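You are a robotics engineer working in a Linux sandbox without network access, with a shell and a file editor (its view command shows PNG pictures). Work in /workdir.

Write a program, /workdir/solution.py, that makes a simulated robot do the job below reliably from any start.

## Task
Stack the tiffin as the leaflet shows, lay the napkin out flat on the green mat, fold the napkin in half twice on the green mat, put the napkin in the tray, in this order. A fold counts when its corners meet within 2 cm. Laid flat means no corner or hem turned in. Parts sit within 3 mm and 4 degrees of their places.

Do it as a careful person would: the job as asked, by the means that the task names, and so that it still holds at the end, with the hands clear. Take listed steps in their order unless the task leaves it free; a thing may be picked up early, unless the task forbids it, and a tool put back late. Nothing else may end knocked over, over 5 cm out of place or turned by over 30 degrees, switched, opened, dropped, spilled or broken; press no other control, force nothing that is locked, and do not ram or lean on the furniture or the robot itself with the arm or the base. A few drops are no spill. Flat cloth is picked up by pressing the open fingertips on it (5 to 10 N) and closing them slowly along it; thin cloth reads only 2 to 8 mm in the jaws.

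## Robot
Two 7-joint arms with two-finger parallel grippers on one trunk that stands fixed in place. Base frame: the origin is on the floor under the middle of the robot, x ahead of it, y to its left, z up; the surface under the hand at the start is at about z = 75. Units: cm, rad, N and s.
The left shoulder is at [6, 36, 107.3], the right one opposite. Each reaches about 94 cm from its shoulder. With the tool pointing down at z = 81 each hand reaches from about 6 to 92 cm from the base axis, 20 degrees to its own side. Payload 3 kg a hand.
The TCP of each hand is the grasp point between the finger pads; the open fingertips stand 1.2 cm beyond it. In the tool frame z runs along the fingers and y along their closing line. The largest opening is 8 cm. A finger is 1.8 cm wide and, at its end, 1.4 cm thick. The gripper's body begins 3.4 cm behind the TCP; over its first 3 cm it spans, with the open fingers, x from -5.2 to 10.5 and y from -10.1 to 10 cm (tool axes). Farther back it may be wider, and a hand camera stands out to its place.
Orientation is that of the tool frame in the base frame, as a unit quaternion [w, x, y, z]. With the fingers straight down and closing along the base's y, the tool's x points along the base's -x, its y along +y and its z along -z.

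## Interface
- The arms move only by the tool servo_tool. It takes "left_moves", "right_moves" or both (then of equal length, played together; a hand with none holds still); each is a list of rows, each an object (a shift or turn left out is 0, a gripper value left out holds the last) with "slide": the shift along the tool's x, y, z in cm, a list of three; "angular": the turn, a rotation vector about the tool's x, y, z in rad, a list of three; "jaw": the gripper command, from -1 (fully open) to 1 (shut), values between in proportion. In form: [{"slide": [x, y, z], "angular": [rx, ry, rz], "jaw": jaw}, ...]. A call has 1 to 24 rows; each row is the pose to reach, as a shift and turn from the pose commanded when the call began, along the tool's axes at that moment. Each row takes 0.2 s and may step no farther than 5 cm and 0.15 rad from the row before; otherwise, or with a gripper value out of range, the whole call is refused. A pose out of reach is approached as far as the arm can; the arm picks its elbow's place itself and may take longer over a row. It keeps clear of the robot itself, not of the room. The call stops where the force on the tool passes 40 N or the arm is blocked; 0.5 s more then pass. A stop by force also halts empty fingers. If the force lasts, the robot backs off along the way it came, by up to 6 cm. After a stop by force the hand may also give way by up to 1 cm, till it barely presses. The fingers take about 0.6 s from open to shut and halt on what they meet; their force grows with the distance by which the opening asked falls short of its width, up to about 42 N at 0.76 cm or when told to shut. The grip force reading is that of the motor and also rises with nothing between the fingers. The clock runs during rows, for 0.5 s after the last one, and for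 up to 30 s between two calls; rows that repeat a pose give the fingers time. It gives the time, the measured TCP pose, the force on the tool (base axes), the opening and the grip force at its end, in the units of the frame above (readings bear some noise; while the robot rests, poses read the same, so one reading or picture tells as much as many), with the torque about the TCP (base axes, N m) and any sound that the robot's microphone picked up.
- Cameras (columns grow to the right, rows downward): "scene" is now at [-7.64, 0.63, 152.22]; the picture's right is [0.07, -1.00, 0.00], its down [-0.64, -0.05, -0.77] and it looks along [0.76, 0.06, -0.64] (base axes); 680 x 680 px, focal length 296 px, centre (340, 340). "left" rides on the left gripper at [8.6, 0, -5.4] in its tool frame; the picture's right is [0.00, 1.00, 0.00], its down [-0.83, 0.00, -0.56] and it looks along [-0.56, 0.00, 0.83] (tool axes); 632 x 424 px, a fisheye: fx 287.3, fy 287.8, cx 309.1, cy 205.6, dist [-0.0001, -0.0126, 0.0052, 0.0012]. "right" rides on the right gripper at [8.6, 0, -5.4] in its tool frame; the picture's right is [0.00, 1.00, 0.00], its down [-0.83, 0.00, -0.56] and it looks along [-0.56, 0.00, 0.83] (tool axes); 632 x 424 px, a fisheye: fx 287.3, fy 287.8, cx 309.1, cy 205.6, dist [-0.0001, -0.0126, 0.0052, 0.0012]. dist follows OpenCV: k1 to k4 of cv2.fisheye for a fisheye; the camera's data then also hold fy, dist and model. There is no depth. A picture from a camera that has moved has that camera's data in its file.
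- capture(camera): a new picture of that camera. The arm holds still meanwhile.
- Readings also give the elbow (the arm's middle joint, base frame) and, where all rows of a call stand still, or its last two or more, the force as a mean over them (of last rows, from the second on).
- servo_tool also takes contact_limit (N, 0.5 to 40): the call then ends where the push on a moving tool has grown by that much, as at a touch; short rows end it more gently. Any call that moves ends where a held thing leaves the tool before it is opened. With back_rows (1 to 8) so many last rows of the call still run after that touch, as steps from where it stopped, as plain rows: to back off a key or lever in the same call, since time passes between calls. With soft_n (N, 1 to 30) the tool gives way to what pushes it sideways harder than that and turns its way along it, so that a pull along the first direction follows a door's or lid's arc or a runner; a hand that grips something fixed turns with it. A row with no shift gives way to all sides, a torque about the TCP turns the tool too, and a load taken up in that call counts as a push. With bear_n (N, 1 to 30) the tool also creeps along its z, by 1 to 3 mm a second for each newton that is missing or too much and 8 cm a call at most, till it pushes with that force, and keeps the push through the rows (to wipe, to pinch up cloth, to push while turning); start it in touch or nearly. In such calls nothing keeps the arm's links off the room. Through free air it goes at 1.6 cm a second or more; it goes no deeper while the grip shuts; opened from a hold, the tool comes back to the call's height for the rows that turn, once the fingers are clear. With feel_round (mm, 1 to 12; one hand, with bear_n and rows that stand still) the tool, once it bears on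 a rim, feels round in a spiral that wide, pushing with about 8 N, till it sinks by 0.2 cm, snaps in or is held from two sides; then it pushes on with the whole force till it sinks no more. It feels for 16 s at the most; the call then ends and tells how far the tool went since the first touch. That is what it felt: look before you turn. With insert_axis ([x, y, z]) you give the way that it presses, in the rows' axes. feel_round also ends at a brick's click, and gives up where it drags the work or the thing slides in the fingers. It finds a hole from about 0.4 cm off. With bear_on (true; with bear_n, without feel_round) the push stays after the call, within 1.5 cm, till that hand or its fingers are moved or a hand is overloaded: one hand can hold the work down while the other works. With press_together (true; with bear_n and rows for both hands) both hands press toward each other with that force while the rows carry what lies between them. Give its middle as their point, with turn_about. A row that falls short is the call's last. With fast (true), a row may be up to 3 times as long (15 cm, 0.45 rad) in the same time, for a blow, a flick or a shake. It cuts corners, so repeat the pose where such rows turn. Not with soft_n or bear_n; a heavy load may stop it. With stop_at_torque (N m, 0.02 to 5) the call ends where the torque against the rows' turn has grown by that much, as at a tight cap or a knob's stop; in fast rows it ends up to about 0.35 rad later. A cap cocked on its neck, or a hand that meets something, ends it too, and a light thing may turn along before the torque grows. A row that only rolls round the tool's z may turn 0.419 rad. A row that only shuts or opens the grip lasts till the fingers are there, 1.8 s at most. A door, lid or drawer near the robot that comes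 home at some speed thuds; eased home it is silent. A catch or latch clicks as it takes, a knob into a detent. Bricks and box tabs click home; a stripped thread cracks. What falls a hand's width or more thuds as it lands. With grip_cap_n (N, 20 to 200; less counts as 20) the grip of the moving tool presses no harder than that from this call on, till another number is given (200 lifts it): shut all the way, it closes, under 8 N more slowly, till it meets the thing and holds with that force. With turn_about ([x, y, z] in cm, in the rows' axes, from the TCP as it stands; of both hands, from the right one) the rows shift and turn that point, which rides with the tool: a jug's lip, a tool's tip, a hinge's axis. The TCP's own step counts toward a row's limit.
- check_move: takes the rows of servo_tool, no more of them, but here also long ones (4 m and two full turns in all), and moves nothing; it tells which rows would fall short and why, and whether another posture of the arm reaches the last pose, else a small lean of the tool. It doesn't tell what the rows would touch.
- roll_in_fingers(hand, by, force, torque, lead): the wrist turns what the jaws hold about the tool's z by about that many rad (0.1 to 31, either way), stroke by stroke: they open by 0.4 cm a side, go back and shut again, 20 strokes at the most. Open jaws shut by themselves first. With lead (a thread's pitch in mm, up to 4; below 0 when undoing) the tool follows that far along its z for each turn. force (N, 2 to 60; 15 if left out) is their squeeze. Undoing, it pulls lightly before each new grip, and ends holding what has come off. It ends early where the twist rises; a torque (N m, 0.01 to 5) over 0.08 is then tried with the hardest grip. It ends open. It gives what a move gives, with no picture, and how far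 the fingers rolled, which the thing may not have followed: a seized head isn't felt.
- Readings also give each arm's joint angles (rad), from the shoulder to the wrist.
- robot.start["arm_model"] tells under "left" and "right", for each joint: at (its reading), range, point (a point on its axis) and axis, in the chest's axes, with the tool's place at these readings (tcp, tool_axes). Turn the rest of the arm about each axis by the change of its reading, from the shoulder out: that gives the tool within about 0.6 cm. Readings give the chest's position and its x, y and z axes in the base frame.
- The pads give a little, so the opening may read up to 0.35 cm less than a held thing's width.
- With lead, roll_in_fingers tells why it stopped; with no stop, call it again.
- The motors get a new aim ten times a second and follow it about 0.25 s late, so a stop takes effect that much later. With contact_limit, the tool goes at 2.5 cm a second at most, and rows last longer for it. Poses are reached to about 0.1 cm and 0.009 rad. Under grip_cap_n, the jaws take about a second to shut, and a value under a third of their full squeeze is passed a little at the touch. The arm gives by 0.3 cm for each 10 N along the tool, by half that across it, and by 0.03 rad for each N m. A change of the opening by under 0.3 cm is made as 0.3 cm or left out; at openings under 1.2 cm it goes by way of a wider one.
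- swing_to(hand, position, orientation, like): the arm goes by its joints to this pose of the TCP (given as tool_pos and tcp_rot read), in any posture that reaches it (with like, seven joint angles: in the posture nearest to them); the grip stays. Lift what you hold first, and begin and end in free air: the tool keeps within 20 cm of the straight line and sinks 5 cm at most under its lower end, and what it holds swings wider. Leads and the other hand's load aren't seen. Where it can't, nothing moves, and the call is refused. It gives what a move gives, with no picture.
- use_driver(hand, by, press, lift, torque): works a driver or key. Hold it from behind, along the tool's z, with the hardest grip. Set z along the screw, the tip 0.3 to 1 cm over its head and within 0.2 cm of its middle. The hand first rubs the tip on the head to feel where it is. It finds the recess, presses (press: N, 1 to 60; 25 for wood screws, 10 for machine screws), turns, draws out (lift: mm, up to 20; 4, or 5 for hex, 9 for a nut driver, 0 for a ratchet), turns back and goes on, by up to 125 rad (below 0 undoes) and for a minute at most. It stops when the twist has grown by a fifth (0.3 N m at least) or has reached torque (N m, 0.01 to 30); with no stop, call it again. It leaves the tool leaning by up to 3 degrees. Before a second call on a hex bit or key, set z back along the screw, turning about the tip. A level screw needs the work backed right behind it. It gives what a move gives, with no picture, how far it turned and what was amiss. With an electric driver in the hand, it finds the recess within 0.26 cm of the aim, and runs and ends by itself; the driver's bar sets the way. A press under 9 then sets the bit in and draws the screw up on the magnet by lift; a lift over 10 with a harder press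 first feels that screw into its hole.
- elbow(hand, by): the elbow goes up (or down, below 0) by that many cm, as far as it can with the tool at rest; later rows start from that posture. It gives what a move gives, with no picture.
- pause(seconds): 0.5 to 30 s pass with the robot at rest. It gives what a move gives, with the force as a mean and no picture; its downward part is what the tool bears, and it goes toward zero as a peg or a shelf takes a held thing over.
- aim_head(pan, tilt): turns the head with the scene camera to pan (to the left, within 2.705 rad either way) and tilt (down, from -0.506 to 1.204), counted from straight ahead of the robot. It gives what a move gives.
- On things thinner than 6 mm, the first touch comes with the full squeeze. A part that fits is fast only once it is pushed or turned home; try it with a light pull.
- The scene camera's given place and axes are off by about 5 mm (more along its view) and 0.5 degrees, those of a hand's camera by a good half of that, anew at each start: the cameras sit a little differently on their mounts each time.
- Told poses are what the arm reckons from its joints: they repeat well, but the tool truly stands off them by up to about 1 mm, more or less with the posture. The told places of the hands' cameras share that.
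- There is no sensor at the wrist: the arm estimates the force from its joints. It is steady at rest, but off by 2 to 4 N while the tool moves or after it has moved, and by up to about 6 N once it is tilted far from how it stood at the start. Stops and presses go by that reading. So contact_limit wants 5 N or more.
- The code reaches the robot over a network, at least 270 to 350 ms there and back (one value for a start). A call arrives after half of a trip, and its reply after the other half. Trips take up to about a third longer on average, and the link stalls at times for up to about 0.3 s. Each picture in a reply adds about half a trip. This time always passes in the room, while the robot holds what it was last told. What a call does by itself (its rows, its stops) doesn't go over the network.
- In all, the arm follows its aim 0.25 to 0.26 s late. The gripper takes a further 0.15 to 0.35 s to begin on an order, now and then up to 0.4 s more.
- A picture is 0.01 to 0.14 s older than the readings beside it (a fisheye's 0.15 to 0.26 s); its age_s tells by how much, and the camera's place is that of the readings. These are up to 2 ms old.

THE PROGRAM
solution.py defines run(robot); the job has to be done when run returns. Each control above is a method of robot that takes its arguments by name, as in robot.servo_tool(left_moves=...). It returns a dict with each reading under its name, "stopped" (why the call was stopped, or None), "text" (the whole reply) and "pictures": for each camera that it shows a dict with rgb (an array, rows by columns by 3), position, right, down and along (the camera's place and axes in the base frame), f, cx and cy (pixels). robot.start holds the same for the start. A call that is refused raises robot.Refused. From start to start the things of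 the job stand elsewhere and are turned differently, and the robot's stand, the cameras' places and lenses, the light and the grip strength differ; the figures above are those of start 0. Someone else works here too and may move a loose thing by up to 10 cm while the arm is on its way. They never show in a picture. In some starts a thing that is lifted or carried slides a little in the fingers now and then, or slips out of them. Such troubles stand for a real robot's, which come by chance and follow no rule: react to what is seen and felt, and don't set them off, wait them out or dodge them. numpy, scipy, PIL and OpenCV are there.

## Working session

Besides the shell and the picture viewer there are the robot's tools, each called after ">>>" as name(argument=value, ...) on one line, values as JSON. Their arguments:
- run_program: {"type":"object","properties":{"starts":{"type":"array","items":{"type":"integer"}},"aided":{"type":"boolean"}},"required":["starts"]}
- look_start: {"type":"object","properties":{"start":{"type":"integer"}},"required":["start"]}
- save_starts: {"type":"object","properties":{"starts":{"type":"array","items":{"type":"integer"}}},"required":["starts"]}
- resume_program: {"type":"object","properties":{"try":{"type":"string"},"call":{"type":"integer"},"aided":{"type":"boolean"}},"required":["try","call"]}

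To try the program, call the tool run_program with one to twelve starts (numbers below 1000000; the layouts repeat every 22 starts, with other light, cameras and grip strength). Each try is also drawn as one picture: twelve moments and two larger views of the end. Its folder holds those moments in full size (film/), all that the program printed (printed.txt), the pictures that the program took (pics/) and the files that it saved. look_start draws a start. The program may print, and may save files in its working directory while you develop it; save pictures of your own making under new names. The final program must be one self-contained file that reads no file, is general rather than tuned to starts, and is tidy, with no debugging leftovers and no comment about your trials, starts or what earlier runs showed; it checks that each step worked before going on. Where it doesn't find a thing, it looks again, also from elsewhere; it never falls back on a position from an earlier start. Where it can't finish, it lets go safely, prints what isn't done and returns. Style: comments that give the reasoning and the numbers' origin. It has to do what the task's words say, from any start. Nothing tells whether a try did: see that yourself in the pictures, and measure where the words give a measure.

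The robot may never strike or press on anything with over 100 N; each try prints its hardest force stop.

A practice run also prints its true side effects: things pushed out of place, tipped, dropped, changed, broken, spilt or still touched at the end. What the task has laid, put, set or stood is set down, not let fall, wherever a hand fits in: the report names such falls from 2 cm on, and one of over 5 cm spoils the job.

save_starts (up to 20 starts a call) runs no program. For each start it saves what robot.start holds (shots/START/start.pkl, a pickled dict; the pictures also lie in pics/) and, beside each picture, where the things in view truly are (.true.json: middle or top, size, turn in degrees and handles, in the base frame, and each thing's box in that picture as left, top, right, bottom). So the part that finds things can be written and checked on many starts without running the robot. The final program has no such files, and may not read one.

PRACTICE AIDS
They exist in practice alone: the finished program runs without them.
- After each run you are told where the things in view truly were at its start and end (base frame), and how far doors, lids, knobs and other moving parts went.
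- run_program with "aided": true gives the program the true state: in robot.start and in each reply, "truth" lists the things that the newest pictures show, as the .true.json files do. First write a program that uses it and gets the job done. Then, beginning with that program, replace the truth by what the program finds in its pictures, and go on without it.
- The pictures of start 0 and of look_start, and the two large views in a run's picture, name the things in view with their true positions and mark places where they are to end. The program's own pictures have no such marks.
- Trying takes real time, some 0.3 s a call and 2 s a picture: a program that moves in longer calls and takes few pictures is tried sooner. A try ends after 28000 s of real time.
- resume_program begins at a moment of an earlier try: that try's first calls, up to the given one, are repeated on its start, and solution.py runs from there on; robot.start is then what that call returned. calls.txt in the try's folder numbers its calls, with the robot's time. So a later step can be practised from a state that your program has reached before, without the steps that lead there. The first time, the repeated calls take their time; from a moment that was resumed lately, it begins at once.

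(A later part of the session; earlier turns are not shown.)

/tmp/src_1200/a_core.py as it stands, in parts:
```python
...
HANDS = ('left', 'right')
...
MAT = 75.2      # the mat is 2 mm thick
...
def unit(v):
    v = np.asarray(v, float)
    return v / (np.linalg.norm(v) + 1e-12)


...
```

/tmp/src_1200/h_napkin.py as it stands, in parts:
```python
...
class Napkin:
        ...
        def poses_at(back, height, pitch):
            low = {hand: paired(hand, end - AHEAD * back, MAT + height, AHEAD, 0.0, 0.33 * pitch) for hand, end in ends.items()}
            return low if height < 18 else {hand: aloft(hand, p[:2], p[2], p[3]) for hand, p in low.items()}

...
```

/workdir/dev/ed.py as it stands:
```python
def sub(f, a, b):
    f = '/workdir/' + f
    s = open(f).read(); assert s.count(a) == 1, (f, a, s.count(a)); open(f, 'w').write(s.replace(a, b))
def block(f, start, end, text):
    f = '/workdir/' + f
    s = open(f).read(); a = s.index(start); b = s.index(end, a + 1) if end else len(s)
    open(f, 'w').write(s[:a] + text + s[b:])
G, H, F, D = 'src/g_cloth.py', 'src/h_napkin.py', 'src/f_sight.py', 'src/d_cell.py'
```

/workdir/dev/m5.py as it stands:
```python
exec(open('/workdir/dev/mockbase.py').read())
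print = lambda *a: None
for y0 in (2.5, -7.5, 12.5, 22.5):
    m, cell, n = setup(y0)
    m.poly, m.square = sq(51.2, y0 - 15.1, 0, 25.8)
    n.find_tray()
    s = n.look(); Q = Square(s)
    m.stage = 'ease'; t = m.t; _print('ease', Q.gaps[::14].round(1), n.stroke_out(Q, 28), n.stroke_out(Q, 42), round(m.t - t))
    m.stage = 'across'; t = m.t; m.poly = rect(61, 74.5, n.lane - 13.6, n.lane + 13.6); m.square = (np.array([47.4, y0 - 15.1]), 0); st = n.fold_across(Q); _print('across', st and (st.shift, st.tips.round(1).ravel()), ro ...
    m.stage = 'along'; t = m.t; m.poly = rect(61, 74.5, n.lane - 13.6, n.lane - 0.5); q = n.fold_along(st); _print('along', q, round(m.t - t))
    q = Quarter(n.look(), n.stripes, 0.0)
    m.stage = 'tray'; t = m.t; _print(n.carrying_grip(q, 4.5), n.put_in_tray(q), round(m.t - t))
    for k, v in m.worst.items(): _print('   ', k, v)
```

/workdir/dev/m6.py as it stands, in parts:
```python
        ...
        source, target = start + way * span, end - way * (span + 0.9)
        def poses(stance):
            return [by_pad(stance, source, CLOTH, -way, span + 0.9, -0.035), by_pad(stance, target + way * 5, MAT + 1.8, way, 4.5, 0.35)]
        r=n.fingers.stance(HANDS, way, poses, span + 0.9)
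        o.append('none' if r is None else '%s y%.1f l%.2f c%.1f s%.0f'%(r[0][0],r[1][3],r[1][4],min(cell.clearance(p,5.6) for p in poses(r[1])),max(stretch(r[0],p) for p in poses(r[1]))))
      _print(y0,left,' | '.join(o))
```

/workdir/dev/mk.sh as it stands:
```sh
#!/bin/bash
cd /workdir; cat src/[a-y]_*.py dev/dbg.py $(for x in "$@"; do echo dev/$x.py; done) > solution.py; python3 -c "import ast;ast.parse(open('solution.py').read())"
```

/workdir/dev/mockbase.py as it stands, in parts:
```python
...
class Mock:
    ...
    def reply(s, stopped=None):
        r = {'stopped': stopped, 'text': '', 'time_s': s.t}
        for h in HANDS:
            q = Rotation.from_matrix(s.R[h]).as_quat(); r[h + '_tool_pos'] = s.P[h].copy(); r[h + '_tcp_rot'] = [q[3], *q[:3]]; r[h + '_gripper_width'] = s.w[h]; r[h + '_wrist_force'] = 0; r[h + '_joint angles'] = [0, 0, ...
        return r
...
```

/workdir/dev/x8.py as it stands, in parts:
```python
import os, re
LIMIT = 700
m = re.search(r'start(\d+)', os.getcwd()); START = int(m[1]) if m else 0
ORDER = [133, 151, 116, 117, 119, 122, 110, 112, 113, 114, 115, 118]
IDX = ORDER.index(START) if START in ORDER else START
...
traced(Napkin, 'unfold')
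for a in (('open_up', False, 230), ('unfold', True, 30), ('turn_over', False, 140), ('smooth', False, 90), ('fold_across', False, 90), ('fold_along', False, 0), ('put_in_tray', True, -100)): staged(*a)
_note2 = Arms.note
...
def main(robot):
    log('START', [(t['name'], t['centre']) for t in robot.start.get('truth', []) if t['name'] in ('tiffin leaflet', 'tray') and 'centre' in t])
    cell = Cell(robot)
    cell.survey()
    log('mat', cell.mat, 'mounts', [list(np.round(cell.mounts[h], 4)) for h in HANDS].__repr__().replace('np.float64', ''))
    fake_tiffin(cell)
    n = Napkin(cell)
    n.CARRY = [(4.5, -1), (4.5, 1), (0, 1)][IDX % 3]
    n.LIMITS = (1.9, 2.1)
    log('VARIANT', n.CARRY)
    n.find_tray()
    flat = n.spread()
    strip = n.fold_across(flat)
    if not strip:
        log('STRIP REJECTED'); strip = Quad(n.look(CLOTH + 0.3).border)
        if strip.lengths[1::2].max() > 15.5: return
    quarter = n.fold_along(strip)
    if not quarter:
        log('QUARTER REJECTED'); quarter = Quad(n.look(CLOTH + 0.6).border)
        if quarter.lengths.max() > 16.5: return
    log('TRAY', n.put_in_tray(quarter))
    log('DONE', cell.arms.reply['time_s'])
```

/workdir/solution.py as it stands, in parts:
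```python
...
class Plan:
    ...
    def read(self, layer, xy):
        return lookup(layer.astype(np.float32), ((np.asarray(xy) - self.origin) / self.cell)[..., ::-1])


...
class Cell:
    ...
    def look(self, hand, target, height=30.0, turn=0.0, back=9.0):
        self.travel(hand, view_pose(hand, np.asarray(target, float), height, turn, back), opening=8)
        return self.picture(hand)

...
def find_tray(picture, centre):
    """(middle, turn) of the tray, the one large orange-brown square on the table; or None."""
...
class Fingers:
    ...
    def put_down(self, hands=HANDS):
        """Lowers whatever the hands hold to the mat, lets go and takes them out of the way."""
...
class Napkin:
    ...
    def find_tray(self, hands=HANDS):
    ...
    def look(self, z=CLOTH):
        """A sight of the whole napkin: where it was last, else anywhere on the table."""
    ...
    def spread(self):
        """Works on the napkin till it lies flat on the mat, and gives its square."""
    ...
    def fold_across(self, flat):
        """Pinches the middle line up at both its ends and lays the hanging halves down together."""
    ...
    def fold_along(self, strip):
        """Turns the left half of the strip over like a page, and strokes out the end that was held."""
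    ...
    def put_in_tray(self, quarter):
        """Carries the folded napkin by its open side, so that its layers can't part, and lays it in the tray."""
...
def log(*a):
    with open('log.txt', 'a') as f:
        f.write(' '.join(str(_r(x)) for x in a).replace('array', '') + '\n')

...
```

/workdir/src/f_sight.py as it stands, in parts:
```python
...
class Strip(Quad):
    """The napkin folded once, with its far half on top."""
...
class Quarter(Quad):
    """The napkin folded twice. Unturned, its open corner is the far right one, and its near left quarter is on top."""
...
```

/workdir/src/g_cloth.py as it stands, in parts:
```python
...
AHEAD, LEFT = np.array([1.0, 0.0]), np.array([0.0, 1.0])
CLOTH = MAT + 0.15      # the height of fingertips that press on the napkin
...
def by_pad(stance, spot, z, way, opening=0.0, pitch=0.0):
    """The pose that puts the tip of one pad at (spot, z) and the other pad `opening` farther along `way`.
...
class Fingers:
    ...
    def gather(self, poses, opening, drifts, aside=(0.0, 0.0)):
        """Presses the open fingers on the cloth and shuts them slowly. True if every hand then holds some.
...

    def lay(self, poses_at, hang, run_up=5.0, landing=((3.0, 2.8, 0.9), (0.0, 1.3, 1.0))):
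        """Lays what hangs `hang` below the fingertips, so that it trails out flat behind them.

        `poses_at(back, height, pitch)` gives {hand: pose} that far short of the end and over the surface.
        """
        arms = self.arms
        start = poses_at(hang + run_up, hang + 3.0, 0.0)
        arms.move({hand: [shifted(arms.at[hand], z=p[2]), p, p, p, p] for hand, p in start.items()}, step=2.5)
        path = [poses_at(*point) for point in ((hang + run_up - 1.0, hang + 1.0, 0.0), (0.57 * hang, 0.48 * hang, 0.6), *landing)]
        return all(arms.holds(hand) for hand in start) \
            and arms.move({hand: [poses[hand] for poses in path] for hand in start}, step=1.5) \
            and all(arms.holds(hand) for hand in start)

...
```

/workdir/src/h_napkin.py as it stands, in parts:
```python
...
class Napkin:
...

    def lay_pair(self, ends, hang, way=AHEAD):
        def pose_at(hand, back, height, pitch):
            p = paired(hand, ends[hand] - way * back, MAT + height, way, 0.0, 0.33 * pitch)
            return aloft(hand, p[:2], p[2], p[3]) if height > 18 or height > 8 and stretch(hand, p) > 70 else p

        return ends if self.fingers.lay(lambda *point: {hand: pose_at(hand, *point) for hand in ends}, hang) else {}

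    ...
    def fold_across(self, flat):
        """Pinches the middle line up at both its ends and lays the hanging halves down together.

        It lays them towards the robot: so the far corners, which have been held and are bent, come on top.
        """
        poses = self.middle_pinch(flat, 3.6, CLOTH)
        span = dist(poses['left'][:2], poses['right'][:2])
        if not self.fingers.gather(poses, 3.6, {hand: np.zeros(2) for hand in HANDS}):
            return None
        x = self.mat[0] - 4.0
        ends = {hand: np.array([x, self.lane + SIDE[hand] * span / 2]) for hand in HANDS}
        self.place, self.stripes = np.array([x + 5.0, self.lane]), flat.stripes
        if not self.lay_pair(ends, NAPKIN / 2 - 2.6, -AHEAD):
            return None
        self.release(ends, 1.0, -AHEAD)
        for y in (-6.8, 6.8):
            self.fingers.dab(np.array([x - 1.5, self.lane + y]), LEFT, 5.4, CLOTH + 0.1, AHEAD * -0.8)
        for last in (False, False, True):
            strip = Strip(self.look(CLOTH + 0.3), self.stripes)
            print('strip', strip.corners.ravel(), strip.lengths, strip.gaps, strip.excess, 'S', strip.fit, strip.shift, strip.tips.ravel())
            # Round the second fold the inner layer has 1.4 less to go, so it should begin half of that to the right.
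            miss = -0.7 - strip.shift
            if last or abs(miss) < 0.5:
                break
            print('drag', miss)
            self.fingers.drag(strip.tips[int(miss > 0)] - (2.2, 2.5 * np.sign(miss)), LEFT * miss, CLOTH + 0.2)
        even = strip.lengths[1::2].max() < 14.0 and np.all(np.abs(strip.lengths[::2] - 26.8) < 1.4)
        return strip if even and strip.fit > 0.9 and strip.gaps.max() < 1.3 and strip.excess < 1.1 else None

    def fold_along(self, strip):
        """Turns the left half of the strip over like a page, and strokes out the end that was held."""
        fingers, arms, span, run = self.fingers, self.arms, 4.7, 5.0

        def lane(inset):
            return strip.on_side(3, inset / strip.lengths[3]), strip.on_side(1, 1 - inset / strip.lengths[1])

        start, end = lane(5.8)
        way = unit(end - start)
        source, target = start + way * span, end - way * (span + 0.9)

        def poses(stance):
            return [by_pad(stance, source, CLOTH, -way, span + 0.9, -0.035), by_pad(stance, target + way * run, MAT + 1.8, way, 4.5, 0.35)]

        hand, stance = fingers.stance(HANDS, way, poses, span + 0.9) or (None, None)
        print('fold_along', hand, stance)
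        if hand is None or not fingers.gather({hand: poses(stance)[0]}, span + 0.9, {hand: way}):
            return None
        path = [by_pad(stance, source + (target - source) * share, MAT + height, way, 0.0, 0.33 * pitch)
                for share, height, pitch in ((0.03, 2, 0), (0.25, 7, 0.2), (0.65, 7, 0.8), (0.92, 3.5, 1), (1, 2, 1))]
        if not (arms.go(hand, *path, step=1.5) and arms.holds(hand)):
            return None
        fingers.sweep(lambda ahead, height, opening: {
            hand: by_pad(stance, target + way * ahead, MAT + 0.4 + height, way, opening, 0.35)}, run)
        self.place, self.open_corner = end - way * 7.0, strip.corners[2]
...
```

```bash
cd /workdir; python3 - <<'E'
import sys; sys.path.insert(0,'dev')
from ed import *
sub(H,"x = self.mat[0] - 4.0","x = self.mat[0] - 0.7")
sub(H,"def lay_pair(self, ends, hang, way=AHEAD):","def lay_pair(self, ends, hang, way=AHEAD, run_up=5.0):")
sub(H,"for hand in ends}, hang) else {}","for hand in ends}, hang, run_up) else {}")
sub(H,"NAPKIN / 2 - 2.6, -AHEAD):","NAPKIN / 2 - 2.6, -AHEAD, 3.3):")
block(H,"        start, end = lane(5.8)","        if hand is None or not fingers.gather({hand: poses(stance)[0]}, span + 0.9, {hand: way})",'''        def poses(stance):
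            return [by_pad(stance, source, CLOTH, -way, span + 0.9, -0.035), by_pad(stance, target + way * run, MAT + 1.8, way, 4.5, 0.35)]

        for inset in (5.8, 5.0, 4.2):       # the hand may need more room beside the tiffin
            start, end = lane(inset)
            way = unit(end - start)
            source, target = start + way * span, end - way * (span + 0.9)
            hand, stance = fingers.stance(HANDS, way, poses, span + 0.9) or (None, None)
            if hand:
                break
        print('fold_along', hand, stance, inset)
''')
sub(G,"def lay(self, poses_at, hang, run_up=5.0, landing=((3.0, 2.8, 0.9), (0.0, 1.3, 1.0))):","def lay(self, poses_at, hang, run_up):")
sub(G,"        path = [poses_at(*point) for point in ((hang + run_up - 1.0, hang + 1.0, 0.0), (0.57 * hang, 0.48 * hang, 0.6), *landing)]",
"""        path = [poses_at(*point) for point in ((hang + run_up - 1.0, hang + 1.0, 0.0), (0.57 * hang, 0.48 * hang, 0.6),
                                               (3.0, 2.8, 0.9), (0.0, 1.3, 1.0))]""")
E
sed -i 's/rect(61, 74.5/rect(63.2, 76.5/g; s/np.array(\[47.4/np.array([49.4/' dev/m5.py; python3 dev/m5.py
```

```text
ease [0.1 0.1 1.4 1.4] True True 33
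across (np.float64(-0.01915852253916306), array([ 76.5, -12.5,  76.5,  14.5])) 100
along <__main__.Quarter object at 0x7fde0854c410> 99
('right', array([0., 0., 0., 0., 0., 0.]), array([72.04, -8.02]), array([ 0., -1.])) False 51
ease [0.1 0.  1.4 1.4] True True 29
across (np.float64(-0.00012556161344434713), array([ 76.5, -22.5,  76.5,   4.5])) 103
along <__main__.Quarter object at 0x7fde22a6f9b0> 90
('right', array([0., 0., 0., 0., 0., 0.]), array([ 72.04, -18.02]), array([ 0., -1.])) False 52
ease [0.1 0.  1.4 1.4] True True 29
across (np.float64(-0.04100795164170279), array([76.5, -2.5, 76.5, 24.5])) 105
along <__main__.Quarter object at 0x7fde08538a50> 92
('right', array([0., 0., 0., 0., 0., 0.]), array([71.99,  1.96]), array([-0., -1.])) False 51
ease [0.  0.  1.4 1.4] True True 29
across (np.float64(-0.13389396195998948), array([76.5,  7.5, 76.5, 34.5])) 108
along <__main__.Quarter object at 0x7fde085325f0> 90
('right', array([0.  , 0.  , 0.  , 0.  , 0.08, 0.  ]), array([72.09, 12.02]), array([ 0., -1.])) False 56
    ('across', 'right', 'stretch') (72.24, array([72.35,  9.45, 81.86,  1.57, -0.2 ,  0.28]))
    ('tray', 'right', 'stretch') (71.38, array([72.  , 11.94, 76.48,  0.  ,  0.08,  0.07]))
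```

```bash
cd /workdir; python3 - <<'E'
import sys; sys.path.insert(0,'dev')
from ed import *
s=open('dev/x8.py').read()
a=s.index("    n.CARRY =")
s=s[:a]+'''    n.EASE = [-1.2, 0.0][IDX % 2]
    log('VARIANT', n.EASE)
    n.find_tray()
    _to = n.turn_over; count = [0]
    def to(sight):
        n.LIMITS = (1.25 + 0.35 * count[0], 1.5 + 0.35 * count[0]); count[0] += 1
        return _to(sight)
    n.turn_over = to
    for _ in range(3):
        flat = n.spread()
        strip = n.fold_across(flat)
        if not strip:
            log('STRIP REJECTED'); strip = Strip(n.look(CLOTH + 0.3), flat.stripes)
            if strip.lengths[1::2].max() > 15.5: n.fingers.put_down(); continue
        quarter = n.fold_along(strip)
        if not quarter:
            log('QUARTER REJECTED'); quarter = Quarter(n.look(CLOTH + 0.8), flat.stripes, 0.0)
            if quarter.lengths.max() > 16.5: n.fingers.put_down(); continue
        log('TRAY', n.put_in_tray(quarter))
        log('DONE', cell.arms.reply['time_s'])
        n.fingers.put_down()
'''
s=s.replace("LIMIT = 700","LIMIT = 720").replace("ORDER = [133, 151, 116, 117, 119, 122, 110, 112, 113, 114, 115, 118]","ORDER = [120, 121, 123, 124, 125, 126, 127, 128, 130, 131, 155, 173]")
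s=s.replace("('open_up', False, 230), ('unfold', True, 30), ('turn_over', False, 140), ('smooth', False, 90), ('fold_across', False, 90), ('fold_along', False, 0), ('put_in_tray', True, -100)","('open_up', False, 130), ('unfold', True, 30), ('turn_over', False, 90), ('smooth', False, 30), ('fold_across', False, 90), ('fold_along', False, 70), ('put_in_tray', False, 20)")
open('dev/x8.py','w').write(s)
E
dev/mk.sh x6 x8; python3 -c "print([n%22 for n in [120, 121, 123, 124, 125, 126, 127, 128, 130, 131, 155, 173]])"; python3 -m pyflakes solution.py 2>/dev/null | head
```

```text
[10, 11, 13, 14, 15, 16, 17, 18, 20, 21, 1, 19]
```

>>> run_program(starts=[120,121,123,124,125,126,127,128,130,131,155,173], aided=true)

```text
start 120: the program ran to its end; ended at 684 s after 252 calls; force stops 1, the hardest at 40 N; side effects: none; picture: runs/073_start120/film.png
truly, at the start (base frame, cm): rice tin middle [44.8, 36.0, 77.3], turned -104.0 degrees; dal tin middle [71.4, 27.9, 77.3], turned -87.0 degrees; stew tin middle [64.9, 40.9, 77.3], turned -107.0 degrees; tiffin lid middle [81.0, 39.8, 76.7], turned -93.0 degrees; napkin middle [84.3, -33.9, 76.7], its own corners [[83.0, -24.0, 75.3], [88.5, -30.8, 75.1], [91.6, -40.3, 75.1], [76.8, -33.1, 75.1]], 26% lying open; green mat top [66.5, 2.5, 75.2], turned 90.0 degrees; tray top [56.2, -30.4, 75.5], turned -97.0 degrees; tiffin carrier middle [58.7, 27.0, 82.0], turned -90.0 degrees; tray middle [56.2, -30.4, 76.4], turned -97.0 degrees; spice scoop middle [59.0, 58.0, 75.5], turned -20.0 degrees; tiffin leaflet middle [93.2, 4.2, 88.3], turned -90.0 degrees
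truly, at the end (base frame, cm): rice tin middle [44.8, 36.0, 77.3], turned -104.0 degrees; dal tin middle [71.4, 27.9, 77.3], turned -87.0 degrees; stew tin middle [64.9, 40.9, 77.3], turned -107.0 degrees; tiffin lid middle [81.0, 39.8, 76.7], turned -93.0 degrees; napkin middle [64.9, 0.2, 75.4], its own corners [[78.2, 14.0, 76.6], [51.8, 13.6, 75.3], [52.0, -13.5, 76.6], [77.2, -12.9, 76.8]], 95% lying open; green mat top [66.5, 2.5, 75.2], turned 90.0 degrees; tray top [56.2, -30.4, 75.5], turned -97.0 degrees; salt cup middle [58.0, 66.5, 77.0], turned -90.0 degrees; turmeric cup middle [58.0, 75.5, 77.0], turned -90.0 degrees; spice scoop middle [59.0, 58.0, 75.5], turned -20.0 degrees; spice box lid middle [73.5, 69.0, 76.8], turned -90.0 degrees; tiffin leaflet middle [93.2, 4.2, 88.3], turned -90.0 degrees; tiffin carrier middle [58.7, 27.0, 82.0], turned -90.0 degrees; spice box middle [66.0, 92.5, 77.3], turned -90.0 degrees; tray middle [56.2, -30.4, 76.4], turned -97.0 degrees

start 121: the program ran to its end; ended at 622 s after 241 calls; force stops 1, the hardest at 40 N; side effects: none; picture: runs/073_start121/film.png
truly, at the start (base frame, cm): rice tin middle [57.8, 55.1, 77.3], turned -117.0 degrees; dal tin middle [72.5, 37.0, 77.3], turned -90.0 degrees; stew tin middle [70.9, 50.3, 77.3], turned -94.0 degrees; tiffin lid middle [83.8, 43.1, 76.7], turned -94.0 degrees; napkin middle [84.3, -23.9, 76.7], its own corners [[83.0, -14.0, 75.3], [88.5, -20.8, 75.1], [91.6, -30.3, 75.1], [76.8, -23.1, 75.1]], 26% lying open; green mat top [66.5, 12.5, 75.2], turned 90.0 degrees; tray top [61.3, -19.0, 75.5], turned -84.0 degrees; tray middle [61.3, -19.0, 76.4], turned -84.0 degrees; tiffin carrier middle [58.7, 37.0, 82.0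], turned -90.0 degrees
truly, at the end (base frame, cm): rice tin middle [57.8, 55.1, 77.3], turned -117.0 degrees; dal tin middle [72.5, 36.6, 77.3], turned -88.0 degrees; stew tin middle [70.9, 50.3, 77.3], turned -94.0 degrees; tiffin lid middle [83.8, 43.1, 76.7], turned -94.0 degrees; napkin middle [74.4, 8.6, 75.8], its own corners [[78.8, 21.7, 75.3], [75.2, -2.3, 76.7], [83.0, 3.5, 75.3], [83.8, 4.2, 75.1]], 38% lying open; green mat top [66.5, 12.5, 75.2], turned 90.0 degrees; tray top [61.3, -19.0, 75.5], turned -84.0 degrees; tiffin leaflet middle [93.7, 14.5, 88.3], turned -90.0 degrees; tray middle [61.3, -19.0, 76.4], turned -84.0 degrees; tiffin carrier middle [58.7, 37.0, 82.0], turned -90.0 degrees

start 123: the program ran to its end; ended at 698 s after 252 calls; force stops 0; side effects: none; picture: runs/073_start123/film.png
truly, at the start (base frame, cm): rice tin middle [56.9, 41.1, 77.3], turned -65.0 degrees; dal tin middle [72.1, 27.1, 77.3], turned -92.0 degrees; stew tin middle [71.7, 43.7, 77.3], turned -87.0 degrees; tiffin lid middle [84.9, 37.3, 76.7], turned -71.0 degrees; napkin middle [84.3, -33.9, 76.7], its own corners [[83.0, -24.0, 75.3], [88.5, -30.8, 75.1], [91.6, -40.3, 75.1], [76.8, -33.1, 75.1]], 26% lying open; green mat top [66.5, 2.5, 75.2], turned 90.0 degrees; tray top [57.4, -31.5, 75.5], turned -71.0 degrees; salt cup middle [58.0, 66.5, 77.0], turned -90.0 degrees; turmeric cup middle [58.0, 75.5, 77.0], turned -90.0 degrees; spice scoop middle [59.0, 58.0, 75.5], turned -20.0 degrees; tray middle [57.4, -31.5, 76.4], turned -71.0 degrees
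truly, at the end (base frame, cm): rice tin middle [56.9, 41.1, 77.3], turned -65.0 degrees; dal tin middle [72.1, 27.1, 77.3], turned -92.0 degrees; stew tin middle [71.7, 43.7, 77.3], turned -87.0 degrees; tiffin lid middle [84.9, 37.3, 76.7], turned -71.0 degrees; napkin middle [67.0, 0.4, 75.4], its own corners [[78.5, 13.8, 76.7], [79.8, -11.3, 75.5], [54.3, -13.4, 75.3], [53.1, 12.7, 76.0]], 94% lying open; green mat top [66.5, 2.5, 75.2], turned 90.0 degrees; tray top [57.4, -31.5, 75.5], turned -71.0 degrees; salt cup middle [58.0, 66.5, 77.0], turned -90.0 degrees; turmeric cup middle [58.0, 75.5, 77.0], turned -90.0 degrees; spice scoop middle [59.0, 58.0, 75.5], turned -20.0 degrees; tiffin leaflet middle [92.8, 5.2, 88.3], turned -90.0 degrees; spice box lid middle [73.5, 69.0, 76.8], turned -90.0 degrees; tiffin carrier middle [58.7, 27.0, 82.0], turned -90.0 degrees; spice box middle [66.0, 92.5, 77.3], turned -90.0 degrees; tray middle [57.4, -31.5, 76.4], turned -71.0 degrees

start 124: the program ran to its end; ended at 687 s after 248 calls; force stops 1, the hardest at 40 N; side effects: none; picture: runs/073_start124/film.png
truly, at the start (base frame, cm): rice tin middle [49.9, 41.2, 77.3], turned -125.0 degrees; dal tin middle [72.5, 27.0, 77.3], turned -90.0 degrees; stew tin middle [68.5, 40.7, 77.3], turned -85.0 degrees; tiffin lid middle [83.7, 33.0, 76.7], turned -85.0 degrees; napkin middle [84.3, -33.9, 76.7], its own corners [[83.0, -24.0, 75.3], [88.5, -30.8, 75.1], [91.6, -40.3, 75.1], [76.8, -33.1, 75.1]], 26% lying open; green mat top [66.5, 2.5, 75.2], turned 90.0 degrees; tray top [60.8, -32.6, 75.5], turned -77.0 degrees; tiffin carrier middle [58.7, 27.0, 82.0], turned -90.0 degrees; tray middle [60.8, -32.6, 76.4], turned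 -77.0 degrees
truly, at the end (base frame, cm): rice tin middle [49.9, 41.2, 77.3], turned -125.0 degrees; dal tin middle [72.5, 27.0, 77.3], turned -90.0 degrees; stew tin middle [68.5, 40.7, 77.3], turned -85.0 degrees; tiffin lid middle [83.7, 33.0, 76.7], turned -85.0 degrees; napkin middle [69.4, 1.4, 75.5], its own corners [[74.6, -12.6, 77.0], [75.4, -12.3, 75.8], [75.5, 15.2, 76.0], [75.6, 14.2, 76.7]], 50% lying open; green mat top [66.5, 2.5, 75.2], turned 90.0 degrees; tray top [60.8, -32.6, 75.5], turned -77.0 degrees; salt cup middle [58.0, 66.5, 77.0], turned -90.0 degrees; turmeric cup middle [58.0, 75.5, 77.0], turned -90.0 degrees; spice scoop middle [59.0, 58.0, 75.5], turned -20.0 degrees; tiffin leaflet middle [92.9, 5.2, 88.3], turned -90.0 degrees; spice box lid middle [73.5, 69.0, 76.8], turned -90.0 degrees; tiffin carrier middle [58.7, 27.0, 82.0], turned -90.0 degrees; spice box middle [66.0, 92.5, 77.3], turned -90.0 degrees; tray middle [60.8, -32.6, 76.4], turned -77.0 degrees

start 125: the program ran to its end; ended at 653 s after 236 calls; force stops 0; side effects: none; picture: runs/073_start125/film.png
truly, at the start (base frame, cm): rice tin middle [53.0, 41.4, 77.3], turned -115.0 degrees; dal tin middle [72.5, 27.0, 77.3], turned -90.0 degrees; stew tin middle [69.9, 43.9, 77.3], turned -119.0 degrees; tiffin lid middle [85.2, 37.8, 76.7], turned -119.0 degrees; napkin middle [84.3, -33.9, 76.7], its own corners [[83.0, -24.0, 75.3], [88.5, -30.8, 75.1], [91.6, -40.3, 75.1], [76.8, -33.1, 75.1]], 26% lying open; green mat top [66.5, 2.5, 75.2], turned 90.0 degrees; tray top [60.7, -30.2, 75.5], turned -74.0 degrees; tray middle [60.7, -30.2, 76.4], turned -74.0 degrees; tiffin carrier middle [58.7, 27.0, 82.0], turned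 -90.0 degrees
truly, at the end (base frame, cm): rice tin middle [53.0, 41.4, 77.3], turned -115.0 degrees; dal tin middle [72.5, 27.0, 77.3], turned -90.0 degrees; stew tin middle [69.9, 43.9, 77.3], turned -119.0 degrees; tiffin lid middle [85.2, 37.8, 76.7], turned -119.0 degrees; napkin middle [66.8, 2.0, 75.8], its own corners [[62.9, -13.8, 78.6], [65.5, 8.0, 75.3], [64.3, 19.2, 76.3], [60.6, 7.0, 75.3]], 35% lying open; green mat top [66.5, 2.5, 75.2], turned 90.0 degrees; tray top [60.7, -30.2, 75.5], turned -74.0 degrees; salt cup middle [58.0, 66.5, 77.0], turned -90.0 degrees; turmeric cup middle [58.0, 75.5, 77.0], turned -90.0 degrees; spice scoop middle [59.0, 58.0, 75.5], turned -20.0 degrees; spice box lid middle [73.5, 69.0, 76.8], turned -90.0 degrees; tiffin leaflet middle [93.2, 3.3, 88.3], turned -90.0 degrees; tiffin carrier middle [58.7, 27.0, 82.0], turned -90.0 degrees; tray middle [60.7, -30.2, 76.4], turned -74.0 degrees; spice box middle [66.0, 92.5, 77.3], turned -90.0 degrees

start 126: the program ran to its end; ended at 719 s after 264 calls; force stops 0; side effects: none; picture: runs/073_start126/film.png
truly, at the start (base frame, cm): rice tin middle [45.0, 51.1, 77.3], turned -113.0 degrees; dal tin middle [71.7, 37.2, 77.3], turned -92.0 degrees; stew tin middle [66.4, 53.2, 77.3], turned -100.0 degrees; tiffin lid middle [80.6, 49.7, 76.7], turned -98.0 degrees; napkin middle [84.3, -23.9, 76.7], its own corners [[83.0, -14.0, 75.3], [88.5, -20.9, 75.1], [91.6, -30.3, 75.1], [76.7, -23.1, 75.1]], 26% lying open; green mat top [66.5, 12.5, 75.2], turned 90.0 degrees; tray top [60.8, -19.5, 75.5], turned -96.0 degrees; tray middle [60.8, -19.5, 76.4], turned -96.0 degrees; tiffin carrier middle [58.7, 37.0, 82.0], turned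 -90.0 degrees
truly, at the end (base frame, cm): rice tin middle [45.0, 51.1, 77.3], turned -113.0 degrees; dal tin middle [71.7, 37.2, 77.3], turned -92.0 degrees; stew tin middle [66.4, 53.2, 77.3], turned -100.0 degrees; tiffin lid middle [80.6, 49.7, 76.7], turned -98.0 degrees; napkin middle [68.8, 10.0, 75.5], its own corners [[82.3, -1.9, 75.3], [79.0, 21.6, 76.0], [55.4, 23.3, 75.9], [57.2, -2.1, 75.3]], 82% lying open; green mat top [66.5, 12.5, 75.2], turned 90.0 degrees; tray top [60.8, -19.5, 75.5], turned -96.0 degrees; tiffin leaflet middle [93.7, 14.5, 88.3], turned -90.0 degrees; tiffin carrier middle [58.7, 37.0, 82.0], turned -90.0 degrees; tray middle [60.8, -19.5, 76.4], turned -96.0 degrees

start 127: the program ran to its end; ended at 707 s after 262 calls; force stops 1, the hardest at 40 N; side effects: none; picture: runs/073_start127/film.png
truly, at the start (base frame, cm): rice tin middle [57.0, 41.1, 77.3], turned -71.0 degrees; dal tin middle [71.0, 27.0, 77.3], turned -91.0 degrees; stew tin middle [70.7, 43.7, 77.3], turned -99.0 degrees; tiffin lid middle [85.7, 34.8, 76.7], turned -59.0 degrees; napkin middle [84.3, -33.9, 76.7], its own corners [[83.0, -24.0, 75.3], [88.5, -30.9, 75.1], [91.6, -40.3, 75.1], [76.7, -33.1, 75.1]], 26% lying open; green mat top [66.5, 2.5, 75.2], turned 90.0 degrees; tray top [54.1, -32.8, 75.5], turned -98.0 degrees; tiffin carrier middle [58.7, 27.0, 82.0], turned -90.0 degrees; tray middle [54.1, -32.8, 76.4], turned -98.0 degrees; tiffin leaflet middle [92.3, 3.7, 88.3], turned -90.0 degrees; spice scoop middle [59.1, 58.0, 75.5], turned -20.0 degrees
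truly, at the end (base frame, cm): rice tin middle [57.0, 41.1, 77.3], turned -71.0 degrees; dal tin middle [71.0, 27.0, 77.3], turned -91.0 degrees; stew tin middle [70.7, 43.7, 77.3], turned -99.0 degrees; tiffin lid middle [85.7, 34.8, 76.7], turned -59.0 degrees; napkin middle [65.2, 1.0, 75.4], its own corners [[51.8, 14.6, 75.8], [78.2, 14.9, 76.1], [78.3, -12.4, 75.4], [52.5, -11.9, 76.1]], 96% lying open; green mat top [66.5, 2.5, 75.2], turned 90.0 degrees; tray top [54.1, -32.8, 75.5], turned -98.0 degrees; salt cup middle [58.1, 66.5, 77.0], turned -90.0 degrees; turmeric cup middle [58.1, 75.5, 77.0], turned -90.0 degrees; spice scoop middle [59.1, 58.0, 75.5], turned -20.0 degrees; spice box lid middle [73.5, 69.0, 76.8], turned -90.0 degrees; tiffin leaflet middle [92.7, 3.7, 88.3], turned -90.0 degrees; tiffin carrier middle [58.7, 27.0, 82.0], turned -90.0 degrees; spice box middle [66.0, 92.5, 77.3], turned -90.0 degrees; tray middle [54.1, -32.8, 76.4], turned -98.0 degrees

start 128: the program ran to its end; ended at 714 s after 260 calls; force stops 0; side effects: none; picture: runs/073_start128/film.png
truly, at the start (base frame, cm): rice tin middle [49.7, 53.4, 77.3], turned -84.0 degrees; dal tin middle [71.8, 38.1, 77.3], turned -92.0 degrees; stew tin middle [69.8, 51.9, 77.3], turned -65.0 degrees; tiffin lid middle [85.3, 47.4, 76.7], turned -109.0 degrees; napkin middle [84.3, -23.9, 76.7], its own corners [[83.0, -14.0, 75.3], [88.5, -20.8, 75.1], [91.6, -30.3, 75.1], [76.8, -23.1, 75.1]], 26% lying open; green mat top [66.5, 12.5, 75.2], turned 90.0 degrees; tray top [61.6, -19.5, 75.5], turned -79.0 degrees; tray middle [61.6, -19.5, 76.4], turned -79.0 degrees; salt cup middle [58.0, 76.5, 77.0], turned -90.0 degrees; spice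 scoop middle [59.0, 68.0, 75.5], turned -20.0 degrees; turmeric cup middle [58.0, 85.5, 77.0], turned -90.0 degrees
truly, at the end (base frame, cm): rice tin middle [49.7, 53.4, 77.3], turned -84.0 degrees; dal tin middle [71.8, 38.1, 77.3], turned -92.0 degrees; stew tin middle [69.8, 51.9, 77.3], turned -65.0 degrees; tiffin lid middle [85.3, 47.4, 76.7], turned -109.0 degrees; napkin middle [69.5, 3.9, 75.5], its own corners [[75.4, -3.0, 75.7], [75.8, -3.4, 75.8], [75.5, -3.0, 76.6], [75.4, -2.2, 75.5]], 27% lying open; green mat top [66.5, 12.5, 75.2], turned 90.0 degrees; tray top [61.7, -19.5, 75.5], turned -79.0 degrees; spice scoop middle [59.0, 68.0, 75.5], turned -20.0 degrees; salt cup middle [58.0, 76.5, 77.0], turned -90.0 degrees; tiffin leaflet middle [92.9, 14.1, 88.3], turned -91.0 degrees; turmeric cup middle [58.0, 85.5, 77.0], turned -90.0 degrees; spice box lid middle [73.5, 79.0, 76.8], turned -90.0 degrees; tray middle [61.7, -19.5, 76.4], turned -79.0 degrees; tiffin carrier middle [58.7, 37.0, 82.0], turned -90.0 degrees

start 130: the program ran to its end; ended at 643 s after 252 calls; force stops 0; side effects: none; picture: runs/073_start130/film.png
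truly, at the start (base frame, cm): rice tin middle [55.5, 53.0, 77.3], turned -81.0 degrees; dal tin middle [71.6, 37.5, 77.3], turned -81.0 degrees; stew tin middle [67.5, 53.1, 77.3], turned -89.0 degrees; tiffin lid middle [80.7, 50.7, 76.7], turned -109.0 degrees; napkin middle [84.3, -23.9, 76.7], its own corners [[83.0, -14.0, 75.3], [88.5, -20.9, 75.1], [91.6, -30.3, 75.1], [76.7, -23.1, 75.1]], 26% lying open; green mat top [66.5, 12.5, 75.2], turned 90.0 degrees; tray top [53.6, -18.1, 75.5], turned -93.0 degrees; tiffin carrier middle [58.7, 37.0, 82.0], turned -90.0 degrees; tray middle [53.6, -18.1, 76.4], turned -93.0 degrees; tiffin leaflet middle [93.7, 14.5, 88.3], turned -90.0 degrees
truly, at the end (base frame, cm): rice tin middle [55.5, 53.0, 77.3], turned -81.0 degrees; dal tin middle [71.6, 37.3, 77.3], turned -81.0 degrees; stew tin middle [67.5, 53.1, 77.3], turned -89.0 degrees; tiffin lid middle [80.7, 50.7, 76.7], turned -109.0 degrees; napkin middle [57.1, -12.9, 76.6], its own corners [[56.7, -24.4, 76.0], [58.4, -23.2, 75.8], [68.8, -5.6, 76.6], [58.3, -22.2, 75.6]], 34% lying open; green mat top [66.5, 12.5, 75.2], turned 90.0 degrees; tray top [53.6, -18.1, 75.5], turned -93.0 degrees; tray middle [53.6, -18.1, 76.4], turned -93.0 degrees; spice scoop middle [59.1, 68.0, 75.5], turned -20.0 degrees; salt cup middle [58.1, 76.5, 77.0], turned -90.0 degrees; turmeric cup middle [58.1, 85.5, 77.0], turned -90.0 degrees; spice box lid middle [73.5, 79.0, 76.8], turned -90.0 degrees; tiffin carrier middle [58.7, 37.0, 82.0], turned -90.0 degrees

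start 131: the program ran to its end; ended at 655 s after 235 calls; force stops 0; side effects: none; picture: runs/073_start131/film.png
truly, at the start (base frame, cm): rice tin middle [54.2, 42.7, 77.3], turned -75.0 degrees; dal tin middle [71.7, 27.8, 77.3], turned -84.0 degrees; stew tin middle [68.4, 41.6, 77.3], turned -68.0 degrees; tiffin lid middle [84.0, 33.3, 76.7], turned -91.0 degrees; napkin middle [84.3, -33.9, 76.7], its own corners [[83.0, -24.0, 75.3], [88.5, -30.9, 75.1], [91.6, -40.3, 75.1], [76.7, -33.1, 75.1]], 26% lying open; green mat top [66.5, 2.5, 75.2], turned 90.0 degrees; tray top [58.2, -31.0, 75.5], turned -68.0 degrees; tiffin carrier middle [58.7, 27.0, 82.0], turned -90.0 degrees; tray middle [58.2, -31.0, 76.4], turned -68.0 degrees; spice scoop middle [59.1, 58.0, 75.5], turned -20.0 degrees
truly, at the end (base frame, cm): rice tin middle [54.2, 42.7, 77.3], turned -75.0 degrees; dal tin middle [71.7, 27.8, 77.3], turned -84.0 degrees; stew tin middle [68.4, 41.6, 77.3], turned -68.0 degrees; tiffin lid middle [84.0, 33.3, 76.7], turned -91.0 degrees; napkin middle [73.3, 1.3, 76.1], its own corners [[77.0, -14.7, 75.8], [64.6, -6.4, 76.4], [73.0, 9.5, 75.7], [72.1, 8.1, 75.3]], 35% lying open; green mat top [66.5, 2.5, 75.2], turned 90.0 degrees; tray top [58.2, -31.0, 75.5], turned -68.0 degrees; salt cup middle [58.1, 66.5, 77.0], turned -90.0 degrees; turmeric cup middle [58.1, 75.5, 77.0], turned -90.0 degrees; tiffin leaflet middle [92.8, 4.8, 88.3], turned -89.0 degrees; spice scoop middle [59.1, 58.0, 75.5], turned -20.0 degrees; spice box lid middle [73.5, 69.0, 76.8], turned -90.0 degrees; spice box middle [66.0, 92.5, 77.3], turned -90.0 degrees; tiffin carrier middle [58.7, 27.0, 82.0], turned -90.0 degrees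; tray middle [58.2, -31.0, 76.4], turned -68.0 degrees

start 155: the program ran to its end; ended at 670 s after 257 calls; force stops 0; side effects: none; picture: runs/073_start155/film.png
truly, at the start (base frame, cm): rice tin middle [45.2, 27.4, 77.3], turned -92.0 degrees; dal tin middle [71.8, 16.8, 77.3], turned -92.0 degrees; stew tin middle [69.9, 31.5, 77.3], turned -76.0 degrees; tiffin lid middle [84.2, 28.3, 76.7], turned -78.0 degrees; napkin middle [84.4, -43.9, 76.7], its own corners [[83.0, -34.0, 75.3], [88.5, -40.8, 75.1], [91.6, -50.3, 75.1], [76.8, -43.1, 75.1]], 26% lying open; green mat top [66.6, -7.5, 75.2], turned 90.0 degrees; tray top [60.5, -39.4, 75.5], turned -93.0 degrees; tiffin carrier middle [58.7, 17.0, 82.0], turned -90.0 degrees; tray middle [60.5, -39.4, 76.4], turned -93.0 degrees
truly, at the end (base frame, cm): rice tin middle [45.2, 27.4, 77.3], turned -92.0 degrees; dal tin middle [71.8, 16.8, 77.3], turned -92.0 degrees; stew tin middle [69.9, 31.5, 77.3], turned -76.0 degrees; tiffin lid middle [84.2, 28.3, 76.7], turned -78.0 degrees; napkin middle [70.4, -12.5, 75.7], its own corners [[55.4, -3.8, 75.3], [76.9, 1.7, 75.3], [70.1, -22.4, 75.3], [65.9, -28.2, 76.3]], 66% lying open; green mat top [66.6, -7.5, 75.2], turned 90.0 degrees; tray top [60.5, -39.4, 75.5], turned -93.0 degrees; turmeric cup middle [58.0, 65.5, 77.0], turned -90.0 degrees; salt cup middle [58.0, 56.5, 77.0], turned -90.0 degrees; spice box lid middle [73.5, 59.0, 76.8], turned -90.0 degrees; spice scoop middle [59.0, 48.0, 75.5], turned -20.0 degrees; spice box middle [66.0, 82.5, 77.3], turned -90.0 degrees; tiffin leaflet middle [93.7, -5.5, 88.3], turned -90.0 degrees; tiffin carrier middle [58.7, 17.0, 82.0], turned -90.0 degrees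; tray middle [60.5, -39.4, 76.4], turned -93.0 degrees; spice box leaflet middle [93.4, 82.5, 88.3], turned -90.0 degrees

start 173: the program ran to its end; ended at 672 s after 262 calls; force stops 2, the hardest at 44 N; side effects: none; picture: runs/073_start173/film.png
truly, at the start (base frame, cm): rice tin middle [54.1, 61.7, 77.3], turned -89.0 degrees; dal tin middle [72.5, 47.0, 77.3], turned -90.0 degrees; stew tin middle [66.6, 62.6, 77.3], turned -98.0 degrees; tiffin lid middle [79.9, 61.8, 76.7], turned -96.0 degrees; napkin middle [84.3, -13.9, 76.7], its own corners [[83.0, -4.0, 75.3], [88.5, -10.8, 75.1], [91.6, -20.3, 75.1], [76.8, -13.1, 75.1]], 26% lying open; green mat top [66.5, 22.5, 75.2], turned 90.0 degrees; tray top [54.8, -12.6, 75.5], turned -121.0 degrees; tray middle [54.8, -12.6, 76.4], turned -121.0 degrees; spice scoop middle [59.0, 78.0, 75.5], turned -20.0 degrees; salt cup middle [58.0, 86.5, 77.0], turned -90.0 degrees
truly, at the end (base frame, cm): rice tin middle [54.1, 61.7, 77.3], turned -89.0 degrees; dal tin middle [72.5, 47.0, 77.3], turned -90.0 degrees; stew tin middle [66.6, 62.6, 77.3], turned -98.0 degrees; tiffin lid middle [79.9, 61.8, 76.7], turned -96.0 degrees; napkin middle [56.3, -11.1, 76.2], its own corners [[55.9, -21.6, 75.6], [56.3, -19.9, 76.6], [68.1, -11.4, 77.9], [55.3, -21.0, 75.6]], 33% lying open; green mat top [66.5, 22.5, 75.2], turned 90.0 degrees; tray top [54.8, -12.6, 75.5], turned -121.0 degrees; tray middle [54.8, -12.6, 76.4], turned -121.0 degrees; spice scoop middle [59.0, 78.0, 75.5], turned -20.0 degrees; tiffin carrier middle [58.7, 47.0, 82.0], turned -90.0 degrees; salt cup middle [58.0, 86.5, 77.0], turned -90.0 degrees; spice box lid middle [73.5, 89.0, 76.8],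 turned -90.0 degrees; turmeric cup middle [58.0, 95.5, 77.0], turned -90.0 degrees
```

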